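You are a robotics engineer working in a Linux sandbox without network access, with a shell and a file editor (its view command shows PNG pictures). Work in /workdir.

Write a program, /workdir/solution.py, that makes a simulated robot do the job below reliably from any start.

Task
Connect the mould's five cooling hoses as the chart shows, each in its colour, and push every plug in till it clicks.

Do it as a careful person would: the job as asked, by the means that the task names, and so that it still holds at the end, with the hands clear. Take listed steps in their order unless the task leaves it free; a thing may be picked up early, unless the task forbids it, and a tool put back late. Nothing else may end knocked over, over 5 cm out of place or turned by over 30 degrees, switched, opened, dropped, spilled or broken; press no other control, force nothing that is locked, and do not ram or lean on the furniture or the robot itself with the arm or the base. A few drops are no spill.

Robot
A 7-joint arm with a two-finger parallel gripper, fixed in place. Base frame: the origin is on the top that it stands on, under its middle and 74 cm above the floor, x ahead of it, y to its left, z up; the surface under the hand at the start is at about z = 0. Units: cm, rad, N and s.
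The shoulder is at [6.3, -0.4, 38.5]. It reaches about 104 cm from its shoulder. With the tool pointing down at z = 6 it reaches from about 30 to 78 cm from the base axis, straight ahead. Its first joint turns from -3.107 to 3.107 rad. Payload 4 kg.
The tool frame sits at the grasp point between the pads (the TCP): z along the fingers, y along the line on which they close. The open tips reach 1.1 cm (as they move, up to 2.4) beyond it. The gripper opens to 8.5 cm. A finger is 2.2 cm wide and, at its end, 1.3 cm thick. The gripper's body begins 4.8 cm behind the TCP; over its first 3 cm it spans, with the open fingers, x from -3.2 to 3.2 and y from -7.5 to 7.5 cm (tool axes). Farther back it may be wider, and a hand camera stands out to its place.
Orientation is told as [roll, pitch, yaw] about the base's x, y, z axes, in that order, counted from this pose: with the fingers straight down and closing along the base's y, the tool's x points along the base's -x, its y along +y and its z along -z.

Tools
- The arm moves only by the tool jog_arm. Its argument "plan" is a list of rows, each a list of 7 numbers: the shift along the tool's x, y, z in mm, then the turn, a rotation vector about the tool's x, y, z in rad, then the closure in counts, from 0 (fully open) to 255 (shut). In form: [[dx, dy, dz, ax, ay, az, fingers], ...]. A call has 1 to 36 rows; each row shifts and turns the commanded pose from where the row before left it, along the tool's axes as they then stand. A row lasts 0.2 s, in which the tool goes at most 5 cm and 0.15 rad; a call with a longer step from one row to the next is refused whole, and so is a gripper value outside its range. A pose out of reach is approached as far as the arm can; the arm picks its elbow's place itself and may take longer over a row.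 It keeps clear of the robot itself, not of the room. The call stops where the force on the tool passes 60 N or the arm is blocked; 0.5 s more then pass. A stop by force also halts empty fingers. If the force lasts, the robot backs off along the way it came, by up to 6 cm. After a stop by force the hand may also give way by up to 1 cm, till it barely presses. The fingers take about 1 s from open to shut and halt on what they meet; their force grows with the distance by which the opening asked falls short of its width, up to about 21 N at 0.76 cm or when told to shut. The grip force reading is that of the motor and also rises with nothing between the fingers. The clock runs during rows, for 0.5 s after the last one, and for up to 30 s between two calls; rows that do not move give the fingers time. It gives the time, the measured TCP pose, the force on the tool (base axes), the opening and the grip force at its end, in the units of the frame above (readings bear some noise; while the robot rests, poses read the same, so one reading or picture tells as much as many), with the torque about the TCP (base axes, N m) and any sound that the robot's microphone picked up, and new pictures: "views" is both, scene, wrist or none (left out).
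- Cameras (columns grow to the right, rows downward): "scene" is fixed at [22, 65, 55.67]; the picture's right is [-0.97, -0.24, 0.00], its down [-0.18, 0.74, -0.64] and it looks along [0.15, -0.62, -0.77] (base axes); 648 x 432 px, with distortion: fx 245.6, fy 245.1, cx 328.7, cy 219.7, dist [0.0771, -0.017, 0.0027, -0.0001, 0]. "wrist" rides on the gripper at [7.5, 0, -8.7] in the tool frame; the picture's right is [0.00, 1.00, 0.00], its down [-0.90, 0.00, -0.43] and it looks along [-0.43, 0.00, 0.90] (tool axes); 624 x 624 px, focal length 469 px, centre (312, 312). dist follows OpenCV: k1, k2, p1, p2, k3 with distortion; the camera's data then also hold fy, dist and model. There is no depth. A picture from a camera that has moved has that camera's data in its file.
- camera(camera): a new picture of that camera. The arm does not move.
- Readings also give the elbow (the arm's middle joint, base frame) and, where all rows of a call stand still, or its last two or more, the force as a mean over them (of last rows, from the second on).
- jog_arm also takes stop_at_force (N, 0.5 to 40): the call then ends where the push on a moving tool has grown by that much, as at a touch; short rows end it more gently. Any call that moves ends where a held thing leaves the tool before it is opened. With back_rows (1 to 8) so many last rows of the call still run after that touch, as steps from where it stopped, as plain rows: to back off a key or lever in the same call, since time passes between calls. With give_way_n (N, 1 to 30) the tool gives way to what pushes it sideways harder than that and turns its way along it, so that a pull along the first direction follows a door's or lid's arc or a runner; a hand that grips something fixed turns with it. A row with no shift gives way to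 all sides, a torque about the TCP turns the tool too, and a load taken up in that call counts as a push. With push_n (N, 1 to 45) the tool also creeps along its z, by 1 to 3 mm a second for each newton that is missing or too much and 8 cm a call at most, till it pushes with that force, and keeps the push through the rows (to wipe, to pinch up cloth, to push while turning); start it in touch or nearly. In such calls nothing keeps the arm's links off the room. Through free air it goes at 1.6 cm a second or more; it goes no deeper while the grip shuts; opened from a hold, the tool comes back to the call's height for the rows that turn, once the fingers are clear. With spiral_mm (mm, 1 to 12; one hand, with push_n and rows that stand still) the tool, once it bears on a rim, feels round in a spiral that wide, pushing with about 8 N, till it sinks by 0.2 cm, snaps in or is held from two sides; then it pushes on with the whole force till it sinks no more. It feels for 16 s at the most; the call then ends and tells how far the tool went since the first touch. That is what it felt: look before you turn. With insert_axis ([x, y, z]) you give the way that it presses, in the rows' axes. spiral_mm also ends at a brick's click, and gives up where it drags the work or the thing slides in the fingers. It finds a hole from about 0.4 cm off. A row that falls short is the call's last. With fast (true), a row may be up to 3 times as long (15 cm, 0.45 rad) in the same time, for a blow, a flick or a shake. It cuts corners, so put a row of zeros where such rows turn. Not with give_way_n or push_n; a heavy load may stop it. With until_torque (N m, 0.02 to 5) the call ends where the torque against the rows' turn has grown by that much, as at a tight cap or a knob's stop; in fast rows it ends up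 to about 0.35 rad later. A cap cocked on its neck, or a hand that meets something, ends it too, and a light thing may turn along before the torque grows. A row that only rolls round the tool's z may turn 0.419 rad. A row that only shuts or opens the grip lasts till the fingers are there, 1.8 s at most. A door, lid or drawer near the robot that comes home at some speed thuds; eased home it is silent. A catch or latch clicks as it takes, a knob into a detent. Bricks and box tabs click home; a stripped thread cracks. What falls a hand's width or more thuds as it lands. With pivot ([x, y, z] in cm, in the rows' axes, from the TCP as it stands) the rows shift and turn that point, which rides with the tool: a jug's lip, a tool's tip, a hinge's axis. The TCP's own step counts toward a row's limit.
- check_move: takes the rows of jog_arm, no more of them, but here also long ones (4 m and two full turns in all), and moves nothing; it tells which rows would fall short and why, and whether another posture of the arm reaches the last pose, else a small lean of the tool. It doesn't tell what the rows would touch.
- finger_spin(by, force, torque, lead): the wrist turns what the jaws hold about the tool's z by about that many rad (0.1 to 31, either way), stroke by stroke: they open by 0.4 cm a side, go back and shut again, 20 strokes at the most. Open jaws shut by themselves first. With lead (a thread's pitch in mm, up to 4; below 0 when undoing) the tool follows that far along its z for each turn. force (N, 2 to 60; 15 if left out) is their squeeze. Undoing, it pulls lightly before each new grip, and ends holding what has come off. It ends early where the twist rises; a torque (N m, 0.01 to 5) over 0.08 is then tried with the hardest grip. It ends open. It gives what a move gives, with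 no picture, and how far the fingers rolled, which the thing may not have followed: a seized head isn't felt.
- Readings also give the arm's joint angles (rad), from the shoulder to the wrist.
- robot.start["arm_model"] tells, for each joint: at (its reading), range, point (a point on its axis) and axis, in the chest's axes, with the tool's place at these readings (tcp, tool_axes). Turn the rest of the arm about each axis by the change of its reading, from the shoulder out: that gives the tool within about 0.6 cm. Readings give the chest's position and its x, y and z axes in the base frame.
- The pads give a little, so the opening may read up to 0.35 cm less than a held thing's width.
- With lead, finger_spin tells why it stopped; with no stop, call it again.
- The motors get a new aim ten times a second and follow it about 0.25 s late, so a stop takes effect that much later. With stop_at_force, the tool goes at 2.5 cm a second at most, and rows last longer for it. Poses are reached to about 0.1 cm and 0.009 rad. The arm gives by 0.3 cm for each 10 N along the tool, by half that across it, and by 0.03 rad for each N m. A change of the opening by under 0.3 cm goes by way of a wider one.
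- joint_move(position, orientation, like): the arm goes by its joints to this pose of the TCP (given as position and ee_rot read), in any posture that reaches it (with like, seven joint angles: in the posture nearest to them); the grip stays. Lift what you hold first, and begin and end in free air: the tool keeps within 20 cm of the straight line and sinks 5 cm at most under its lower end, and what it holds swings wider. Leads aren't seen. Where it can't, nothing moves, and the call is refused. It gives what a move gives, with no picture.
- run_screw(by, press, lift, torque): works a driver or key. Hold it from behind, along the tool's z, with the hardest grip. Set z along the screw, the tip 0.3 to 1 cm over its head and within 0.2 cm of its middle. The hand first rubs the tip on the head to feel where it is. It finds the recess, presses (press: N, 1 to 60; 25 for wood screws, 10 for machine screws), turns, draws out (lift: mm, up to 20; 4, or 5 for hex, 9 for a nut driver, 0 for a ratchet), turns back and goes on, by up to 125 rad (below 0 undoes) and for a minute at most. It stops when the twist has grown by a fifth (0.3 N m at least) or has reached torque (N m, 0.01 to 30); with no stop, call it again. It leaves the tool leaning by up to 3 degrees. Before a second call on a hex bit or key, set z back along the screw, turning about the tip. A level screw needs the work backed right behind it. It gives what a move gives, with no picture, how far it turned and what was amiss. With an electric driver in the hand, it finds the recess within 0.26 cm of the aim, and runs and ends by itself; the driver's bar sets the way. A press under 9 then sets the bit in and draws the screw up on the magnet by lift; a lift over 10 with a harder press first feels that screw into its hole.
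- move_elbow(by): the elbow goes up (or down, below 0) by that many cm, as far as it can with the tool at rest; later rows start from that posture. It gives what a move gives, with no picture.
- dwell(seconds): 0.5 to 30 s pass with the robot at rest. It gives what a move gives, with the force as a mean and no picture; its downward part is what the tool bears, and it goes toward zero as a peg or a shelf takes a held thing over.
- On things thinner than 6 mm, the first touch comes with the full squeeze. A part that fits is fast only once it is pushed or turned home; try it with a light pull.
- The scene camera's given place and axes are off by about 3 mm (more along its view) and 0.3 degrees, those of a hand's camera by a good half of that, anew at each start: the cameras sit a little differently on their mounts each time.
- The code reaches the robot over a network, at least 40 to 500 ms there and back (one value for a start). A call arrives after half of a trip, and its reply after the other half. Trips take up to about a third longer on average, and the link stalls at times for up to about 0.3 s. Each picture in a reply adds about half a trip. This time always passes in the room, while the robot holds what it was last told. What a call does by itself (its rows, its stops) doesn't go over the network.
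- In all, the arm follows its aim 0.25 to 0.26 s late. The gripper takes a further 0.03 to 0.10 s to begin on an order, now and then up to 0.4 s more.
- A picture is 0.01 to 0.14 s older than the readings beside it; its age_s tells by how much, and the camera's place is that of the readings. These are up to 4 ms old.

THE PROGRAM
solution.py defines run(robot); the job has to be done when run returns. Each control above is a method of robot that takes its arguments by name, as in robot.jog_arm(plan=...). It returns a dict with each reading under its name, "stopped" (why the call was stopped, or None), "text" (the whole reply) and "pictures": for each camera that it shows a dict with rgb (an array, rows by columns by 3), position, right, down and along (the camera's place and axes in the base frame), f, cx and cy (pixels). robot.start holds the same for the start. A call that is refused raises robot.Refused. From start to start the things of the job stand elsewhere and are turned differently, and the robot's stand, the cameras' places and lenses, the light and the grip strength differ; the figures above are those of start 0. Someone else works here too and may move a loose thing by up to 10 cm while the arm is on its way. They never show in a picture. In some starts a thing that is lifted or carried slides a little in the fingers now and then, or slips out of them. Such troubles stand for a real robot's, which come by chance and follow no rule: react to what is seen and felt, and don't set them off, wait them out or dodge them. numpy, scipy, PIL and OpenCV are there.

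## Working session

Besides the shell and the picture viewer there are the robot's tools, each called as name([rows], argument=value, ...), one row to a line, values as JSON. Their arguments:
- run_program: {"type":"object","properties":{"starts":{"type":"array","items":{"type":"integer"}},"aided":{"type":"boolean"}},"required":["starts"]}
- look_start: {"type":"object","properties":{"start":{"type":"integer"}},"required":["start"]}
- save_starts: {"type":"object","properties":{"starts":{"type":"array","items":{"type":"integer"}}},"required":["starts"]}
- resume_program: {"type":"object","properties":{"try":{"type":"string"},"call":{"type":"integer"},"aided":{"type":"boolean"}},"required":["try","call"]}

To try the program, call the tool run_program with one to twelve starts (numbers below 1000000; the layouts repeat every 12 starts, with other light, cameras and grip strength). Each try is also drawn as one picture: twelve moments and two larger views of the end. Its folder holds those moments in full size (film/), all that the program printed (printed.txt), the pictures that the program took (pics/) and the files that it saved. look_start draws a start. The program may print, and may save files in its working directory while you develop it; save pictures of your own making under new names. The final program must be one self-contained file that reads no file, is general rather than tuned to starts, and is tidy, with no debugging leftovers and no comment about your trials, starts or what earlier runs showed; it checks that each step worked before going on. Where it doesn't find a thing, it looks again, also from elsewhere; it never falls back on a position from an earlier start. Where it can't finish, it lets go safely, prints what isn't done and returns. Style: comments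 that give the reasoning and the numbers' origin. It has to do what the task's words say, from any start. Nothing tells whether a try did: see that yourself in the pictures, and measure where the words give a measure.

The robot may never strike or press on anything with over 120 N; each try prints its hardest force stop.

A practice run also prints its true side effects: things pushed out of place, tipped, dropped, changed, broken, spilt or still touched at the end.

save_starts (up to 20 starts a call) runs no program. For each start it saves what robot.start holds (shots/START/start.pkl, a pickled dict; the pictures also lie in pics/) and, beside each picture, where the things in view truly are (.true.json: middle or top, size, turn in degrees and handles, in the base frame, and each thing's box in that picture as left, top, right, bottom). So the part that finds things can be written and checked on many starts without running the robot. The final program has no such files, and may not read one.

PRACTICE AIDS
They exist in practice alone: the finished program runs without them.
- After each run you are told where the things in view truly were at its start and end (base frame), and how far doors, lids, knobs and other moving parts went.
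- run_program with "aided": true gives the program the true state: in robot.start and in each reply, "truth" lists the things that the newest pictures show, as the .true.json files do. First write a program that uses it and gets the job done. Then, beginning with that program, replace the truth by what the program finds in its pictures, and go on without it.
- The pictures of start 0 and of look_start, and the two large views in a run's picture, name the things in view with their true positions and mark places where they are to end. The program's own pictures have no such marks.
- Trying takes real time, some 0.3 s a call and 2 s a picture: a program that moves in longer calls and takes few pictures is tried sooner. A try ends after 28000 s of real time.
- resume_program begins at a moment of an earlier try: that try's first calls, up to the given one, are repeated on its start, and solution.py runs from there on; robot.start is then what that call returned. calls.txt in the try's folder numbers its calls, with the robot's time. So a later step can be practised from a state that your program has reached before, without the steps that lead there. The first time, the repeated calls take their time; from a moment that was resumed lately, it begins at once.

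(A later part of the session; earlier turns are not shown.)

```bash
cd /workdir/dev; cat p1_geom.py p2_arm.py
```

```text
"""Connect the mould's five cooling hoses as the chart shows.

The hand camera finds the sockets, the plugs and the run of each hose. A plug is
taken with the fingers leaning towards its tip, so that it can be stood upright
over its socket with the hose leaving freely behind it, and is pushed in till it
snaps. Units are cm, rad and N unless a name says otherwise.
"""
import contextlib
import itertools
import math
from collections import namedtuple

import cv2
import numpy as np
from scipy.optimize import least_squares
from scipy.spatial import cKDTree
from scipy.spatial.transform import Rotation

# ---------------------------------------------------------------- the job

# The chart, in working order. The hand works from the bench's front, so the hoses of
# the back row go in first, then the one that crosses the rows, then the front row.
STAGES = ((("blue", "B", "3"), ("red", "D", "5")),
          (("red", "C", "2"),),
          (("blue", "A", "6"), ("black", "4", "1")))
CHART = [line for stage in STAGES for line in stage]
COLOURS = ("red", "blue", "black")

# Sizes of the parts, measured with the hand camera.
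HOSE_LENGTH = {"red": 50.0, "blue": 42.0, "black": 26.0}  # between the plugs
HOSE_RADIUS = 0.4
# With one plug seated, the other comes to rest this far from it, and dips by this angle.
TAIL = {"red": (40.0, 0.0), "blue": (31.0, 0.4), "black": (15.0, 1.5)}
PLUG_LENGTH, SLEEVE_END, HEX_END = 5.4, 3.1, 4.0  # counted from the hose's end
SLEEVE_RADIUS, HEX_RADIUS, NIPPLE_RADIUS = 0.75, 0.85, 0.4
BORE_RADIUS, SOCKET_RADIUS = 0.42, 1.0
# Socket mouths in their block's frame: u along the bench away from the manifold,
# v across it to the front, z over the bench.
MOULD = {"5": (-5.5, -2.8, 10.3), "3": (0.5, -2.8, 10.3), "2": (5.5, -2.8, 10.3),
         "6": (-5.5, 2.8, 10.3), "4": (0.5, 2.8, 10.3), "1": (5.5, 2.8, 10.3)}
MANIFOLD = {"D": (-2.8, -2.8, 7.8), "B": (2.8, -2.8, 7.8),
            "C": (-2.8, 2.8, 7.8), "A": (2.8, 2.8, 7.8)}

UP = np.array([0.0, 0.0, 1.0])
FINGERS_DOWN = np.diag([-1.0, 1.0, -1.0])  # the tool's axes at roll = pitch = yaw = 0
WIDE = 8.5  # the gripper's full opening


class Stuck(Exception):
    """A step can't be done from here; the message says which."""


class NoWay(Stuck):
    """The arm can't get to a place; it hasn't run into anything."""


def unit(v):
    v = np.asarray(v, float)
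    return v / (np.linalg.norm(v, axis=-1, keepdims=True) + 1e-12)


def norm(v):
    return np.linalg.norm(v, axis=-1)


def dot(a, b):
    return np.sum(np.multiply(a, b), axis=-1)


def across(v, axis):
    """The unit vector along the part of v that is square to the axis."""
    return unit(v - axis * dot(v, axis)[..., None])


def square_to(axis):
    """Two unit vectors square to the axis and to each other."""
    helper = np.where(np.abs(axis[..., 2:]) < 0.9, UP, [1.0, 0.0, 0.0])
    first = unit(np.cross(helper, axis))
    return first, np.cross(axis, first)


def spin(vector):
    return Rotation.from_rotvec(vector).as_matrix()


def turn_between(R0, R1):
    """The rotation vector, in base axes, that takes R0 to R1."""
    return Rotation.from_matrix(R1 @ np.swapaxes(R0, -1, -2)).as_rotvec()


def heading(angle):
    return np.stack([np.cos(angle), np.sin(angle), np.zeros_like(angle)], -1)


def bearing(v):
    return np.arctan2(v[..., 1], v[..., 0])


def wrap(angle):
    return (angle + math.pi) % (2 * math.pi) - math.pi


def resample(line, step):
    """Points along a polyline, at most step apart."""
    s = np.r_[0, np.cumsum(norm(np.diff(line, axis=0)))]
    t = np.linspace(0, s[-1], max(2, int(math.ceil(s[-1] / step)) + 1))
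    return np.stack([np.interp(t, s, c) for c in np.transpose(line)], -1)


# ---------------------------------------------------------------- the arm

class Kinematics:
    """The arm's model from robot.start. All methods work on stacks of postures."""

    def __init__(self, start):
        model = start["arm_model"]
        chest, origin = np.array(start["chest axes"]).T, np.array(start["chest position"])
        self.at = np.array(model["at"])
        self.low, self.high = np.array(model["range"]).T
        self.points = np.array(model["point"]) @ chest.T + origin
        self.axes = unit(np.array(model["axis"]) @ chest.T)
        self.cross = np.array([np.cross(np.eye(3), a) for a in self.axes])
        self.tcp = chest @ model["tcp"] + origin
        self.tool = Rotation.from_matrix(chest @ np.array(model["tool_axes"]).T).as_matrix()
        self.refused = []  # postures that the robot wouldn't go to

    def forward(self, q):
        """The TCP, the tool's axes, and each joint's point and axis."""
        R, shift = np.broadcast_to(np.eye(3), q.shape[:-1] + (3, 3)), 0.0
        points, axes = [], []
        for i, K in enumerate(self.cross):
            points.append(R @ self.points[i] + shift)
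            axes.append(R @ self.axes[i])
            angle = (q[..., i] - self.at[i])[..., None, None]
            R = R @ (np.eye(3) + np.sin(angle) * K + (1 - np.cos(angle)) * (K @ K))
            shift = points[i] - R @ self.points[i]
        return R @ self.tcp + shift, R @ self.tool, np.stack(points, -2), np.stack(axes, -2)

    def solve(self, p, R, q, rounds, swivel=1.0):
        """Damped Newton steps from q to the poses; swivel = 0 holds the third joint."""
        weight = np.array([1, 1, swivel, 1, 1, 1, 1])[:, None]
        for k in range(rounds + 1):
            p1, R1, points, axes = self.forward(q)
            # 30 cm, the hand's length, count as much as one radian.
            miss = np.concatenate([(p - p1) / 30, turn_between(R1, R)], -1)
            if k == rounds:
                return q, norm(miss) < 0.004
            J = weight * np.concatenate([np.cross(axes, p1[:, None] - points) / 30, axes], -1)
            damping = (0.0003 + 0.03 * np.minimum(norm(miss), 1))[:, None, None] * np.eye(6)
            step = (J @ np.linalg.solve(np.swapaxes(J, 1, 2) @ J + damping, miss[..., None]))[..., 0]
            q = q + step * np.minimum(1, 0.7 / (norm(step) + 1e-9))[:, None]
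            q[:, 3] = np.clip(q[:, 3], 0.1, 2.8)  # the elbow stays bent the same way

    def room_to_limits(self, q):
        return np.minimum(q - self.low, self.high - q).min(-1)

    def strain(self, q):
        """A price for postures near a joint's limit or with the elbow swung out."""
        return 6 * np.maximum(0, 0.35 - self.room_to_limits(q)) + 0.5 * np.abs(q[..., 2])

    def slide(self, q, p, R):
        """The postures at three steps of the straight ways from q to the poses, and which
        of these ways stay in reach."""
        q = np.broadcast_to(q, (len(p), 7))
        p0, R0 = self.forward(q)[:2]
        turn, steps, good = turn_between(R0, R), [], True
        for t in (1 / 3, 2 / 3, 1.0):
            q, reached = self.solve(p0 + t * (p - p0), spin(t * turn) @ R0, q, 6)
            good = good & reached & (self.room_to_limits(q) > 0.08) & (q[:, 3] > 0.2)
            steps.append(q)
        return np.stack(steps, 1), good

    def postures(self, p, R):
        """Elbow-up postures for a stack of poses, and the pose that each one is for."""
        swivels = np.array([0.0, -0.6, 0.6])
        owner = np.repeat(np.arange(len(p)), len(swivels))
        p, R, swivel = p[owner], R[owner], np.tile(swivels, len(p))
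        wrist = p - 31 * R[:, :, 2] - self.points[1]  # the wrist is 31 cm behind the TCP
        q = np.tile([0.0, 0.7, 0.0, 1.4, 0.0, 1.0, 0.0], (len(p), 1))
        q[:, 0], q[:, 2] = bearing(wrist) + 0.5 * swivel, swivel
        q[:, 6] = -bearing(np.einsum("nij,ni->nj", self.forward(q)[1], R[:, :, 0]))
        q, reached = self.solve(p, R, q, 22, swivel=0.0)
        flipped = q * [1, 1, 1, 1, 1, -1, 1] + [0, 0, 0, 0, math.pi, 0, math.pi]
        q, owner, reached = wrap(np.r_[q, flipped]), np.r_[owner, owner], np.r_[reached, reached]
        good = reached & (self.room_to_limits(q) > 0.05) & (q[:, 3] > 0.25)
        return q[good], owner[good]


def tip_reach(opening):
    """How far the fingertips stand beyond the TCP: they swing on 5.75 cm links."""
    return math.sqrt(5.75 ** 2 - (opening / 2 - 0.57) ** 2) - 3.32


def finger_balls(opening):
    """Balls (x, y, z, radius in tool axes) that fill the two fingers and their links."""
    y, z = opening / 2, tip_reach(opening)
    one = [(x, y + 0.6, z - back, 0.6) for x in (-0.55, 0.55) for back in (0.55, 1.5, 2.5)]
    one += [(0, y + 1.2, z - 3.6, 1.35), (0, y + 2.0, z - 5.0, 1.35), (0, y + 0.8, z - 5.2, 1.9),
            (0, y / 2 + 4.1, z / 2 - 6.1, 1.2), (0, 5.7, -7.1, 1.2), (0, y / 2 + 1.0, -5.5, 2.1)]
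    one = np.array(one)
    return np.r_[one, one * [1, -1, 1, 1]]


# The rest of the hand: palm, body, plug box, camera and its arm, wrist module, wrist.
HAND_BALLS = np.array([
    (0, -1.8, -8.5, 3.0), (0, 1.8, -8.5, 3.0), (0, 0, -11.5, 4.0), (-4.4, 0, -9.6, 2.1),
    (-4.4, 0, -12, 2.1), (8.1, 0, -9.9, 2.1), (5.3, 0, -11.3, 1.3), (5.3, -3, -14.7, 2.2),
    (5.3, 0, -14.7, 2.2), (5.3, 3, -14.7, 2.2), (0, 0, -15.5, 4.3), (0, 0, -20, 4.5),
    (0, 0, -25, 5.0), (0, 0, -31, 6.0)])


class Room:
    """What the arm must keep off: upright rounded boxes, the bench, and the hoses."""

    def __init__(self, boxes=(), hoses=()):
        self.boxes = list(boxes)
        self.hoses = (cKDTree(hoses[:, :3]), hoses[:, 3]) if len(hoses) else None

    def add(self, centre, half, yaw=0.0, radius=0.0):
        self.boxes.append((np.float32(centre), np.float32(half), np.float32(spin(UP * yaw)), radius))

    def distance(self, points):
        """From points to the nearest box, the bench left aside."""
        flat = np.ascontiguousarray(points.reshape(-1, 3).T, np.float32)
        nearest = np.full(flat.shape[1], np.inf, np.float32)
        for centre, half, axes, radius in self.boxes:
            out = np.abs(axes.T @ (flat - centre[:, None])) - half[:, None]
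            outside = np.sqrt(np.square(np.maximum(out, 0)).sum(0))
            nearest = np.minimum(nearest, outside + np.minimum(out.max(0), 0) - radius)
        return nearest.reshape(points.shape[:-1])

    def clearance(self, centres, radii):
        """The gap from each ball to the nearest hard thing."""
        return np.minimum(self.distance(centres), centres[..., 2]) - radii

    def hose_gap(self, centres, radii):
        """The gap from each ball to the nearest hose or loose plug; 3 cm is far enough."""
        if self.hoses is None:
            return np.full(centres.shape[:-1], 3.0)
        tree, thickness = self.hoses
        far, index = tree.query(centres, distance_upper_bound=10.0)
        return np.minimum(far - np.r_[thickness, 0][index] - radii, 3.0)


def robot_room():
    """The parts of the robot that stand still."""
    room = Room()
    room.add((0, 4, 5), (12.5, 18, 5.5))  # its plate
    room.add((6, 0, 24), (0, 0, 15), radius=5.5)  # the arm's foot and shoulder
    room.add((-5, 17.5, 70), (0, 0, 60), radius=4.0)  # the pole on the plate
    room.add((-5, 17.5, 100), (0, 0, 35), radius=9.5)  # high up, the robot keeps this far from it
    return room


def place(balls, p, R):
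    """The centres of balls that ride on the tool, at a stack of poses."""
    return p[..., None, :] + balls[:, :3] @ np.swapaxes(R, -1, -2)


Pose = namedtuple("Pose", "p R q")  # the TCP, the tool's axes and the joint angles
Route = namedtuple("Route", "price path index")  # index tells to which of the goals it leads
# The point that a held hose leads to, how far from there it lets the hand go, and how much
# it is drawn that way rather than hanging down.
Tether = namedtuple("Tether", "point reach draw")
WAYS_OUT = np.r_[[UP], [heading(turn) * math.cos(rise) + UP * math.sin(rise)
                        for rise in (0.15, 0.7, 1.15) for turn in np.radians(np.arange(0, 360, 30))]]


class Planner:
    """Finds clear ways through a room for the hand at an opening, and for a plug in it.

    front is the direction in which there is room for detours."""

    def __init__(self, kin, room, front, opening, held=None, tether=None):
        self.kin, self.room, self.held, self.tether = kin, room, held, tether
        self.hand = self.balls = np.r_[finger_balls(opening), HAND_BALLS]
        if held:
            self.balls = np.r_[self.hand, np.c_[held.at(np.array([0.5, 2.5, 4.7])), [0.8] * 3]]
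        self.bows = np.array([(0, 0, 0), (0, 0, 8), (0, 0, 18), (0, 0, 30), (0, 12, 4), (12, 8, 10),
                              (-12, 8, 10)]) @ np.array([np.cross(front, UP), front, UP])

    def gaps(self, q):
        """For postures, the least gap to hard things and the least gap to hoses."""
        p, R, joints, _ = self.kin.forward(q)
        shoulder, elbow, wrist = (joints[..., i, None, :] for i in (1, 3, 5))
        upper = shoulder + (elbow - shoulder) * np.array([[0.5], [0.75], [1.0]])
        fore = elbow + (wrist - elbow) * np.array([[0.25], [0.5], [0.75]])
        centres = np.concatenate([place(self.balls, p, R), upper, fore], -2)
        radii = np.r_[self.balls[:, 3], 5.5, 5.5, 7.0, 6.0, 6.0, 6.0]
        soft = self.room.hose_gap(centres[..., :len(self.hand), :], self.hand[:, 3])
        return self.room.clearance(centres, radii).min(-1), soft.min(-1)

    def way_out(self, q, length, liked):
        """The clearest straight shift near the liked direction and the posture at its end, or None."""
        p, R = self.kin.forward(q)[:2]
        steps, good = self.kin.slide(q, p + length * WAYS_OUT, R)
        hard, soft = self.gaps(steps)
        good &= hard.min(1) > min(0.5, self.gaps(q)[0] - 0.2)
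        merit = np.minimum(hard, 2).sum(1) + 0.4 * np.minimum(soft, 1.5).sum(1) + 4 * WAYS_OUT @ unit(liked)
        best = np.where(good, merit, -np.inf).argmax()
        return (length * WAYS_OUT[best], steps[best, -1]) if good[best] else None

    def bands(self, starts, goals, bows, knots=13):
        """Smooth joint paths on which the TCP bows out of the straight line by a vector."""
        t, starts = np.linspace(0, 1, knots)[:, None], np.broadcast_to(starts, goals.shape)
        q = starts[:, None] + (goals - starts)[:, None] * t
        p0, p1 = self.kin.forward(starts)[0][:, None], self.kin.forward(goals)[0][:, None]
        way = p0 + (p1 - p0) * (t * t * (3 - 2 * t)) + bows[:, None] * np.sin(math.pi * t) ** 0.8
        for k in range(10):
            if k < 7:
                q[:, 1:-1] = (q[:, :-2] + 2 * q[:, 1:-1] + q[:, 2:]) / 4
            p, _, points, axes = self.kin.forward(q[:, 1:-1])
            J = np.cross(axes, p[..., None, :] - points)
            miss = (way[:, 1:-1] - p)[..., None]
            step = (J @ np.linalg.solve(np.swapaxes(J, -1, -2) @ J + 30 * np.eye(3), miss))[..., 0]
            q[:, 1:-1] = np.clip(q[:, 1:-1] + step, self.kin.low + 0.08, self.kin.high - 0.08)
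        between = (q[:, :-1] + q[:, 1:]) / 2
        return np.insert(q, np.arange(1, knots), between, axis=1)

    def path_prices(self, paths):
        """Joint travel plus a price for brushing hoses; infinite near anything hard."""
        hard, soft = self.gaps(paths)
        # 2.5 cm to spare is wanted and half of it needed, but the ends may lie closer to something.
        slope = 0.4 * np.arange(paths.shape[1])
        short = np.minimum(2.5, np.minimum(hard[:, :1] + slope, hard[:, -1:] + slope[::-1])) - hard
        clear = (short < 1.25) & (hard > np.minimum(0.4, hard[:, :1] - 0.1))
        for posture in self.kin.refused:
            clear[:, 2:] &= norm(paths[:, 2:] - posture) > 0.3
        price = 0.6 * norm(np.diff(paths, axis=1)).sum(1) + 0.5 * np.maximum(0, short).sum(1)
        price += 0.35 * np.maximum(0, 1.5 - soft[:, 1:-1]).sum(1)
        if self.tether:
            p, R = self.kin.forward(paths)[:2]
            away = self.tether.point - p
            price += 0.4 * np.maximum(0, norm(away) - self.tether.reach).sum(1)
            if self.held:
                price += 0.02 * np.maximum(0, p[..., 2] - 24).sum(1)  # that would lift the tail
                # The hose's bearing round the plug: at half a turn it would wind round the hand.
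                pull = np.einsum("...ij,...i->...j", R, self.tether.draw * unit(away * [1, 1, 0]) - 0.7 * UP)
                wound = np.unwrap(np.arctan2(pull[..., 1], pull @ across(UP, self.held.axis)), axis=1)
                price += 0.3 * np.maximum(0, np.abs(wound) - 2.3).sum(1)
        return np.where(clear.all(1), price, np.inf)

    def direct(self, start, goals):
        index = np.repeat(np.arange(len(goals)), len(self.bows))
        return self.bands(start, goals[index], np.resize(self.bows, (len(index), 3))), index

    def roundabout(self, start, goals):
        """Paths by way of postures with the wrist 75 cm up and 55 cm out, where it can turn freely."""
        index = np.repeat(np.arange(len(goals)), 5)
        raised = np.tile([0, 0.65, 0, 0.8], (len(index), 1))
        raised[:, 0] = np.clip(goals[index, 0] + np.resize([-1, -0.5, 0, 0.5, 1], len(index)), -3, 3)
        starts = np.tile(start, (len(index), 1))
        corners = [starts, np.c_[raised, starts[:, 4:]], np.c_[raised, goals[index, 4:]], goals[index]]
        legs = [np.linspace(a, b, 15, axis=1)[:, 1:] for a, b in zip(corners, corners[1:])]
        return np.concatenate([starts[:, None], *legs], 1), index

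    def plan(self, start, goals, prices):
        """The cheapest clear Route to one of the goal postures, or None."""
        least, best = 0.6 * norm(goals - start) + prices, None
        order = np.argsort(least)[:24]
        for kind in (self.direct,) if self.tether else (self.direct, self.roundabout):
            for first in range(0, len(order), 4):
                some = order[first:first + 4]
                if best and best.price < least[some[0]] + (2 if kind == self.direct else 6):
                    break
                paths, index = kind(start, goals[some])
                total = self.path_prices(paths) + prices[some[index]]
                if total.min() < (best.price if best else np.inf):
                    best = Route(total.min(), paths[total.argmin()], some[index[total.argmin()]])
        return best

    def route(self, start, p, R, prices=0.0, near=None):
        """The Route to the handiest of a stack of poses, or None; near is a posture to keep close to."""
        if near is None:
            goals, owner = self.kin.postures(p, R)
        else:
            steps, good = self.kin.slide(near, p, R)
            goals, owner = steps[good, -1], np.flatnonzero(good)
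        if not len(goals):
            return None
        hard, soft = self.gaps(goals)
        price = (prices + np.zeros(len(p)))[owner] + self.kin.strain(goals) + np.maximum(0, 2 - soft)
        clear = (hard > 1.5) & (soft > 1.5) if near is None else hard > 0.5
        route = self.plan(start, goals[clear], price[clear])
        return route and route._replace(index=owner[clear][route.index])


class Arm:
    """Moves the robot and keeps its latest readings."""

    def __init__(self, robot):
        self.robot = robot
        self.kin = Kinematics(robot.start)
        self.closure = 0
        self.read(robot.start)

    def read(self, reply):
        self.p = np.array(reply["position"], float)
        self.R = Rotation.from_euler("xyz", reply["ee_rot"]).as_matrix() @ FINGERS_DOWN
        self.q = np.array(reply["joint angles"], float)
        self.opening = reply["opening"]
        self.heard = str(reply.get("heard", ""))
        self.stopped = reply["stopped"]
        log_reply(self, reply)

    # Short straight moves, by jog_arm.

    def rows_to(self, p, R, step):
        turn = self.R.T @ turn_between(self.R, R)
        count = min(30, max(1, math.ceil(max(norm(p - self.p) / step, norm(turn) / 0.1))))
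        return [[*(10 * (self.R @ spin(turn * i / count)).T @ (p - self.p) / count),
                 *(turn / count), self.closure] for i in range(count)]

    def jog(self, rows, **options):
        self.read(self.robot.jog_arm(plan=[[float(v) for v in row] for row in rows], **options))

    def still(self, count):
        return [[0, 0, 0, 0, 0, 0, self.closure]] * count

    def line(self, p, R=None, step=2.0, rest=0, **options):
        """Straight to a pose, step cm a row, then stand still for some rows."""
        self.jog(self.rows_to(p, self.R if R is None else R, step) + self.still(rest), **options)

    def nudge(self, shift, **options):
        """Make up for what a move fell short by."""
        self.line(self.p + shift, rest=1, **options)

    def fingers(self, opening):
        self.closure = int(round(np.clip(255 * (1 - opening / 8.55), 0, 255)))
        self.jog(self.still(1))

    # Long moves, planned in joint space and run by joint_move.

    def follow(self, path):
        """Run a path in as few joint moves as keep within 1.5 cm of it."""
        marks = np.array([(0, 0, 2), (8, 0, -10), (0, 0, -31)], float)  # fingertips, camera, wrist
        p, R = self.kin.forward(path)[:2]
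        planned = place(marks, p, R)
        here, reach = 0, len(path)
        while here < len(path) - 1:
            for there in range(min(len(path) - 1, here + reach), here, -1):
                straight = np.linspace(path[here], path[there], 2 * (there - here) + 1)
                swept = place(marks, *self.kin.forward(straight)[:2])
                if norm(swept[:, None] - planned[here:there + 1]).max(-1).min(0).max() < 1.5:
                    break
            angles = Rotation.from_matrix(R[there] @ FINGERS_DOWN).as_euler("xyz")
            try:
                self.read(self.robot.joint_move(position=p[there].tolist(), orientation=angles.tolist(),
                                                like=path[there].tolist()))
            except self.robot.Refused as why:
                log('joint_move refused', here, there, path[there], str(why)[:150])
                if there == here + 1:
                    self.kin.refused.append(path[there])
                    raise NoWay("the arm refused a move") from None
                reach = (there - here) // 2
                continue
            if self.stopped:
                raise Stuck(f"the arm was stopped: {self.stopped}")
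            here, reach = there, len(path)

    def travel(self, find):
        """Follow the Route that find gives for the present posture; another, if one is refused."""
        for _ in range(4):
            route = find(self.q)
            if route is None:
                break
            try:
                self.follow(route.path)
                return route
            except NoWay:
                continue
        raise NoWay("there is no clear way for the arm")
```

```bash
cd /workdir/dev; cat p3_view.py; cat p5_hold.py
```

```text
# ---------------------------------------------------------------- pictures

def ramp(x, zero, one):
    return np.clip((x - zero) / (one - zero), 0, 1)


def lookup(image, uv):
    """Bilinear values of an image at pixel positions; 0 outside it."""
    flat = np.zeros((-(-uv[..., 0].size // 1024) * 1024, 2), np.float32)
    flat[:uv[..., 0].size] = np.clip(uv.reshape(-1, 2), -9, 9999)
    values = cv2.remap(image, flat.reshape(-1, 1024, 2), None, cv2.INTER_LINEAR)
    return values.reshape(len(flat), -1)[:uv[..., 0].size].reshape(uv.shape[:-1] + image.shape[2:])


class View:
    """A picture of the hand camera: its place, and how much each pixel is of each colour."""

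    def __init__(self, picture, mount, opening):
        self.given = (np.array(picture["position"], float), Rotation.from_matrix(
            np.column_stack([picture["right"], picture["down"], picture["along"]])).as_matrix())
        self.f = picture["f"]
        self.age = picture.get("age_s")  # DEBUG
        self.centre = np.array([picture["cx"], picture["cy"]]) - 0.5
        self.size = np.array(picture["rgb"].shape[1::-1])
        self.correct(mount.error)
        self.open, self.sight = self.clear_of_fingers(mount, opening), None
        rgb = cv2.GaussianBlur(picture["rgb"].astype(np.float32), (0, 0), 0.6) / 255
        # The bench is grey, so the weakly coloured pixels tell the cast and the exposure.
        top = rgb.max(2)
        grey = (top - rgb.min(2) < 0.22 * top) & (top > 0.2) & (top < 0.95) & (self.open > 0)
        cast = np.median(rgb[grey], axis=0) if grey.sum() > 500 else np.full(3, 0.6, np.float32)
        self.rgb = np.minimum(rgb * (cast.mean() / cast), np.maximum(rgb, cast.mean() / cast.max()))
        r, g, b = np.moveaxis(self.rgb, -1, 0)
        top = self.rgb.max(2) + 0.04
        red = ramp((r - np.maximum(g, b)) / top, 0.22, 0.46)
        blue = ramp((b - r) / top, 0.26, 0.52)
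        brass = ramp((np.minimum(r, 1.15 * g) - b) / top, 0.09, 0.26) * ramp(g / (r + 0.01), 0.5, 0.66)
        black = ramp(top / cast.mean(), 0.74, 0.5) * (1 - np.maximum(np.maximum(red, blue), brass))
        self.maps = {"red": red, "blue": blue, "black": black, "brass": brass}
        for name, image in self.maps.items():
            self.maps[name] = (image * self.open).astype(np.float32)
        # Brass as round blobs, with the highlights on it filled in.
        filled = cv2.morphologyEx(self.maps["brass"], cv2.MORPH_CLOSE, np.ones((7, 7)))
        self.maps["fitting"] = cv2.GaussianBlur(filled, (0, 0), 2.5)

    def correct(self, error):
        eye, axes = self.given
        self.eye, self.axes = eye + axes @ error[:3], axes @ spin(error[3:])

    def clear_of_fingers(self, mount, opening):
        mask = np.ones(self.size[::-1], np.uint8)
        balls = HAND_BALLS[:0] if opening is None else np.r_[finger_balls(opening), HAND_BALLS[:2]]
        for (x, y, depth), radius in zip((balls[:, :3] - mount.place) @ mount.axes, balls[:, 3]):
            if depth > 4:
                u, v = self.centre + self.f * np.array([x, y]) / depth
                cv2.circle(mask, (int(u), int(v)), int(self.f * (radius + 0.4) / depth), 0, -1)
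        return mask.astype(np.float32)

    def depth(self, points):
        return (points - self.eye) @ self.axes[:, 2]

    def project(self, points):
        local = (points - self.eye) @ self.axes
        return self.centre + self.f * local[..., :2] / np.maximum(local[..., 2:], 1.0)

    def rays(self, uv):
        xy = (np.asarray(uv, float) - self.centre) / self.f
        return unit(np.concatenate([xy, np.ones_like(xy[..., :1])], -1) @ self.axes.T)

    def on_level(self, uv, z):
        ray = self.rays(uv)
        return self.eye + ray * (z - self.eye[2]) / np.minimum(ray[..., 2:], -0.05)

    def at(self, name, points):
        return lookup(self.maps[name], self.project(points))

    def hide_behind(self, blocks):
        """Note for each pixel how deep the camera sees before it meets one of the blocks."""
        rays = self.rays(np.stack(np.meshgrid(*(np.arange(1, n, 3) for n in self.size)), -1))
        far = np.full(rays.shape[:2], 999.0)
        for centre, half, axes, _ in blocks:
            faces = (np.array([-half, half]) - (self.eye - centre) @ axes) / (rays @ axes + 1e-9)[..., None, :]
            enter, leave = faces.min(-2).max(-1), faces.max(-2).min(-1)
            far = np.where((enter < leave) & (enter > 0), np.minimum(far, enter), far)
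        self.sight = cv2.resize((far * (rays @ self.axes[:, 2])).astype(np.float32), tuple(self.size),
                                interpolation=cv2.INTER_NEAREST)

    def shows(self, points, uv=None):
        uv = self.project(points) if uv is None else uv
        seen = lookup(self.open, uv)
        return seen if self.sight is None else seen * (self.depth(points) < lookup(self.sight, uv) + 0.3)


class Mount:
    """Where the camera sits on the tool, and the error of that: a shift and a turn."""

    def __init__(self, arm, picture):
        self.place = arm.R.T @ (np.array(picture["position"]) - arm.p)
        axes = np.column_stack([picture["right"], picture["down"], picture["along"]])
        self.axes = Rotation.from_matrix(arm.R.T @ axes).as_matrix()
        self.error = np.zeros(6)

    def poses(self, eyes, targets, downs):
        """Tool poses that aim the camera at the targets, the picture's foot towards downs."""
        along = unit(targets - eyes)
        down = across(downs, along)
        R = np.stack([np.cross(down, along), down, along + 0 * down], -1) @ self.axes.T
        return eyes - R @ self.place, R


# ---------------------------------------------------------------- the sockets

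MANIFOLD_U = -25.0  # the manifold's middle from the mould's, near enough for a first look
SOCKET_PATTERN = {**MOULD, **{k: (u + MANIFOLD_U, v, z) for k, (u, v, z) in MANIFOLD.items()}}


def block_sockets(block, pose):
    x, y, yaw = pose
    return {name: spin(UP * yaw) @ at + (x, y, 0) for name, at in block.items()}


def ring_map(view, corner, cell, cells, z):
    """How much each cell of a level grid looks like a brass disc on other ground."""
    x, y = np.meshgrid(*(corner[i] + cell * np.arange(cells) for i in (0, 1)))
    brass = view.at("brass", np.stack([x, y, np.full_like(x, z)], -1))
    k = np.arange(-math.ceil(2.4 / cell), math.ceil(2.4 / cell) + 1) * cell
    r = np.hypot(k[:, None], k)
    inner, outer = (r > 0.45) & (r < 1.0), (r > 1.7) & (r < 2.4)
    kernel = inner / inner.sum() - 1.5 * outer / outer.sum()
    return np.clip(cv2.filter2D(brass, -1, kernel.astype(np.float32)), 0, 0.6) / 0.6


def match_pattern(view, pattern, middle, span, yaws, slack):
    """The pose at which the most sockets of a pattern lie on brass discs, and its score."""
    cell = 0.25
    cells = int(2 * (span + 32) / cell)
    corner = np.asarray(middle[:2]) - (span + 32)
    wide = np.ones((2 * int(slack / cell) + 1,) * 2, np.uint8)
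    rings = {z: cv2.dilate(ring_map(view, corner, cell, cells, z), wide)
             for z in {at[2] for at in pattern.values()}}
    stride, edge, best = (2 if slack else 1), int(32 / cell), (-1.0, None)
    for yaw in yaws:
        total = 0.0
        for name, at in block_sockets(pattern, (0, 0, yaw)).items():
            i, j = np.round(at[:2] / cell).astype(int) + edge
            ring = rings[pattern[name][2]]
            total = total + ring[j:j + cells - 2 * edge:stride, i:i + cells - 2 * edge:stride]
        row, column = np.unravel_index(total.argmax(), total.shape)
        if total.max() > best[0]:
            best = (total.max(), (*(corner + cell * (edge + stride * np.array([column, row]))), yaw))
    return best[1], best[0] / len(pattern)


def sight_station(view):
    """Rough poses of the mould and the manifold in a picture from above, and a score of 0 to 1."""
    middle = view.on_level(view.centre, 9.0)
    pose, score = match_pattern(view, SOCKET_PATTERN, middle, 45, np.radians(np.arange(0, 360, 2)), 0.5)
    yaws = pose[2] + np.radians(np.arange(-8, 8.1, 1))
    mould = match_pattern(view, MOULD, pose, 2, yaws, 0)[0]
    manifold = match_pattern(view, MANIFOLD, pose[:2] + MANIFOLD_U * heading(pose[2])[:2], 3, yaws, 0)[0]
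    return mould, manifold, score


def find_bore(view, guess, span):
    """The pixel at the middle of a socket's bore, or None where it isn't plainly seen.

    Seen square on, a bore mirrors the lamp; only those that show dark are used."""
    rim = heading(np.linspace(0, 2 * math.pi, 24, endpoint=False))
    if view.shows(guess + 1.3 * rim).min() < 0.9:
        return None
    k = np.linspace(-span, span, 2 * int(span / 0.05) + 1)
    centres = guess + np.stack(np.meshgrid(k, k, [0.0]), -1).reshape(-1, 1, 3)
    inside, outside = (lookup(view.rgb[..., 0], view.project(centres + r * rim)) for r in (0.25, 0.62))
    best = (np.percentile(outside, 15, axis=1) - np.percentile(inside, 85, axis=1)).argmax()
    dark, light, middle = np.median(inside[best]), np.percentile(outside[best], 15), centres[best, 0]
    if light < 1.4 * dark + 0.05 or view.at("brass", middle + 0.7 * rim).mean() < 0.35:
        return None
    # Along each spoke, the edge is where the bore has turned half as light as its surround.
    radii = np.linspace(0.2, 0.62, 22)
    for _ in range(2):
        spokes = lookup(view.rgb[..., 0], view.project(middle + radii[:, None, None] * rim))
        level = (spokes - dark) / np.maximum(spokes[-4:].mean(0) - dark, 0.05)
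        edge = radii[0] + (radii[1] - radii[0]) * ramp(level, 0.7, 0.3).sum(0)
        middle = middle + 2 * (edge[:, None] * rim).mean(0)
    return view.project(middle) if edge.std() < 0.05 and abs(edge.mean() - BORE_RADIUS) < 0.1 else None


def calibrate(views, mould, manifold):
    """Fit the camera's mounting error and both blocks' poses to the bores in all views.

    Gives the error, the poses, the sockets, and the name of each sighted bore that fits."""
    def sockets(x):
        found = {**block_sockets(MOULD, x[6:9]), **block_sockets(MANIFOLD, x[9:12])}
        return {name: at + UP * x[12] for name, at in found.items()}

    def misses(x, marks):
        for view in views:
            view.correct(x[:6])
        at = sockets(x)
        return np.array([views[i].project(at[name]) - uv for i, name, uv in marks]).reshape(-1, 2)

    # The mount is said to be off by about 0.2 cm and 0.003 rad; that holds what the views leave free.
    spread = np.r_[[0.25] * 3, [0.005] * 3, [99] * 6, 0.15]
    x = first = np.r_[np.zeros(6), mould, manifold, 0.0]
    for span in (1.0, 0.4):
        marks = [(i, name, uv) for i, view in enumerate(views) for name, at in sockets(x).items()
                 for uv in [find_bore(view, at, span)] if uv is not None]
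        x = least_squares(lambda y: np.r_[misses(y, marks).ravel() / 0.5, (y - first) / spread], x,
                          loss="soft_l1", x_scale=np.minimum(spread, 0.1)).x
        off = norm(misses(x, marks))
    fitting = [name for (_, name, _), miss in zip(marks, off) if miss < 2.0]
    log('calibrate', len(marks), len(fitting), 'rms %.2f' % np.sqrt(np.mean(np.minimum(off, 2) ** 2)), 'err', x[:3], x[3:6] * 1000, 'dz %.2f' % x[12])
    return x[:6], x[6:9], x[9:12], sockets(x), fitting


# ---------------------------------------------------------------- ways to hold

# The pads are 2.2 cm wide and end 2.35 cm beyond the TCP when nearly shut. On a leaning
# hand this corner of them is the one that reaches down round a plug.
PAD_CORNER = np.array([-1.1, 0.0, 2.35])
READY = 2.3  # the opening on the way in: 0.4 cm to spare on each side of a sleeve
PLUG_GRIP, HOSE_GRIP = 2 * SLEEVE_RADIUS, 2 * HOSE_RADIUS
LEANS = np.radians([45, 35, 55, 25, 12, 0])  # of the fingers towards the tip, from square on
ROLLS = np.radians(np.r_[0:360:15, -6, 6])  # round the plug, from straight above


def holds(points, axes, leans, rolls):
    """Tool poses that put the pads on a round thing at one of the points, clear of the bench.

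    Gives the poses, and for each its point's index, its lean and how far the pads reach
    past the thing's axis."""
    index, lean, roll = (grid.ravel() for grid in np.meshgrid(np.arange(len(points)), leans, rolls))
    axis, cos, sin = axes[index], np.cos(lean)[:, None], np.sin(lean)[:, None]
    below = across(-UP + [1e-3, 0, 0], axis)
    inward = below * np.cos(roll)[:, None] + np.cross(axis, below) * np.sin(roll)[:, None]
    x, z = axis * cos - inward * sin, axis * sin + inward * cos
    R = np.stack([x, np.cross(z, x), z], -1)
    # The pads' other corner may lead by 1.5 cm at most, or it would land on the socket.
    p = points[index] + axis * np.minimum(0, 1.5 - 2.2 * cos) - R @ PAD_CORNER
    corners = np.array([(x, y * (READY / 2 + 1.3), PAD_CORNER[2]) for x in (-1.1, 1.1) for y in (-1, 1)])
    height = place(corners, p, R)[..., 2].min(1) - 0.13
    depth = np.minimum(0.7, height / np.maximum(-inward[:, 2], 1e-3))
    fits = depth > 0.2
    return (p + inward * depth[:, None])[fits], R[fits], index[fits], lean[fits], depth[fits]


def crowding(room, p, R, backs=(0.0, 1.2, 3.0, 7.0)):
    """A price for what is near the hand as it comes in along its fingers; infinite if it can't."""
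    fingers = finger_balls(READY)
    between = np.array([(x, y, z, 0.5) for x in (-0.5, 0.5) for y in (-0.6, 0.6) for z in (0.7, 1.7)])
    balls = np.r_[between, fingers, HAND_BALLS]
    pads = balls[:, 3] < 0.7
    centres = place(balls, p[:, None] - np.array(backs)[:, None] * R[:, None, :, 2], R[:, None])
    hard = (room.clearance(centres, balls[:, 3]) + 0.9 * pads).min((1, 2))
    soft = room.hose_gap(centres, balls[:, 3]).min(1)
    # The hand may brush a hose aside, but the pads mustn't land on one or take it in.
    pinched, brushed = soft[:, pads].min(1), soft[:, ~pads].min(1)
    price = 2 * np.maximum(0, 1.2 - hard) + 4 * np.maximum(0, 0.4 - pinched) + np.maximum(0, 0.8 - brushed)
    return np.where((hard > 0.3) & (pinched > -0.15) & (brushed > -2.0), price, np.inf)


def plug_holds(room, plug, leans=LEANS, rolls=ROLLS):
    """The clear holds on a plug's sleeve that let it be stood in a socket, the best first."""
    p, R, _, lean, depth = holds(plug.at(2.2)[None], plug.axis[None], leans, rolls)
    # At 45 degrees the hand clears the bench when taking the plug and the block when seating it.
    price = crowding(room, p, R) + 5 * np.maximum(0, 0.6 - depth) + 2 * np.abs(lean - LEANS[0])
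    order = [i for i in np.argsort(price) if price[i] < np.inf and depth[i] > 0.35]
    return p[order], R[order], price[order], lean[order]


def centred(held):
    """A plug in the tool's frame, brought into the plane between the pads as they do."""
    return Plug(held.colour, held.back * [1, 0, 1], held.axis * [1, 0, 1])


def stood_up(held, headings):
    """The tool's axes that point a held plug down, the fingers towards each of the headings."""
    inward = across(UP, held.axis)
    own = np.column_stack([held.axis, inward, np.cross(held.axis, inward)])
    flat = heading(headings)
    return np.stack([0 * flat - UP, flat, np.cross(-UP, flat)], -1) @ own.T
```

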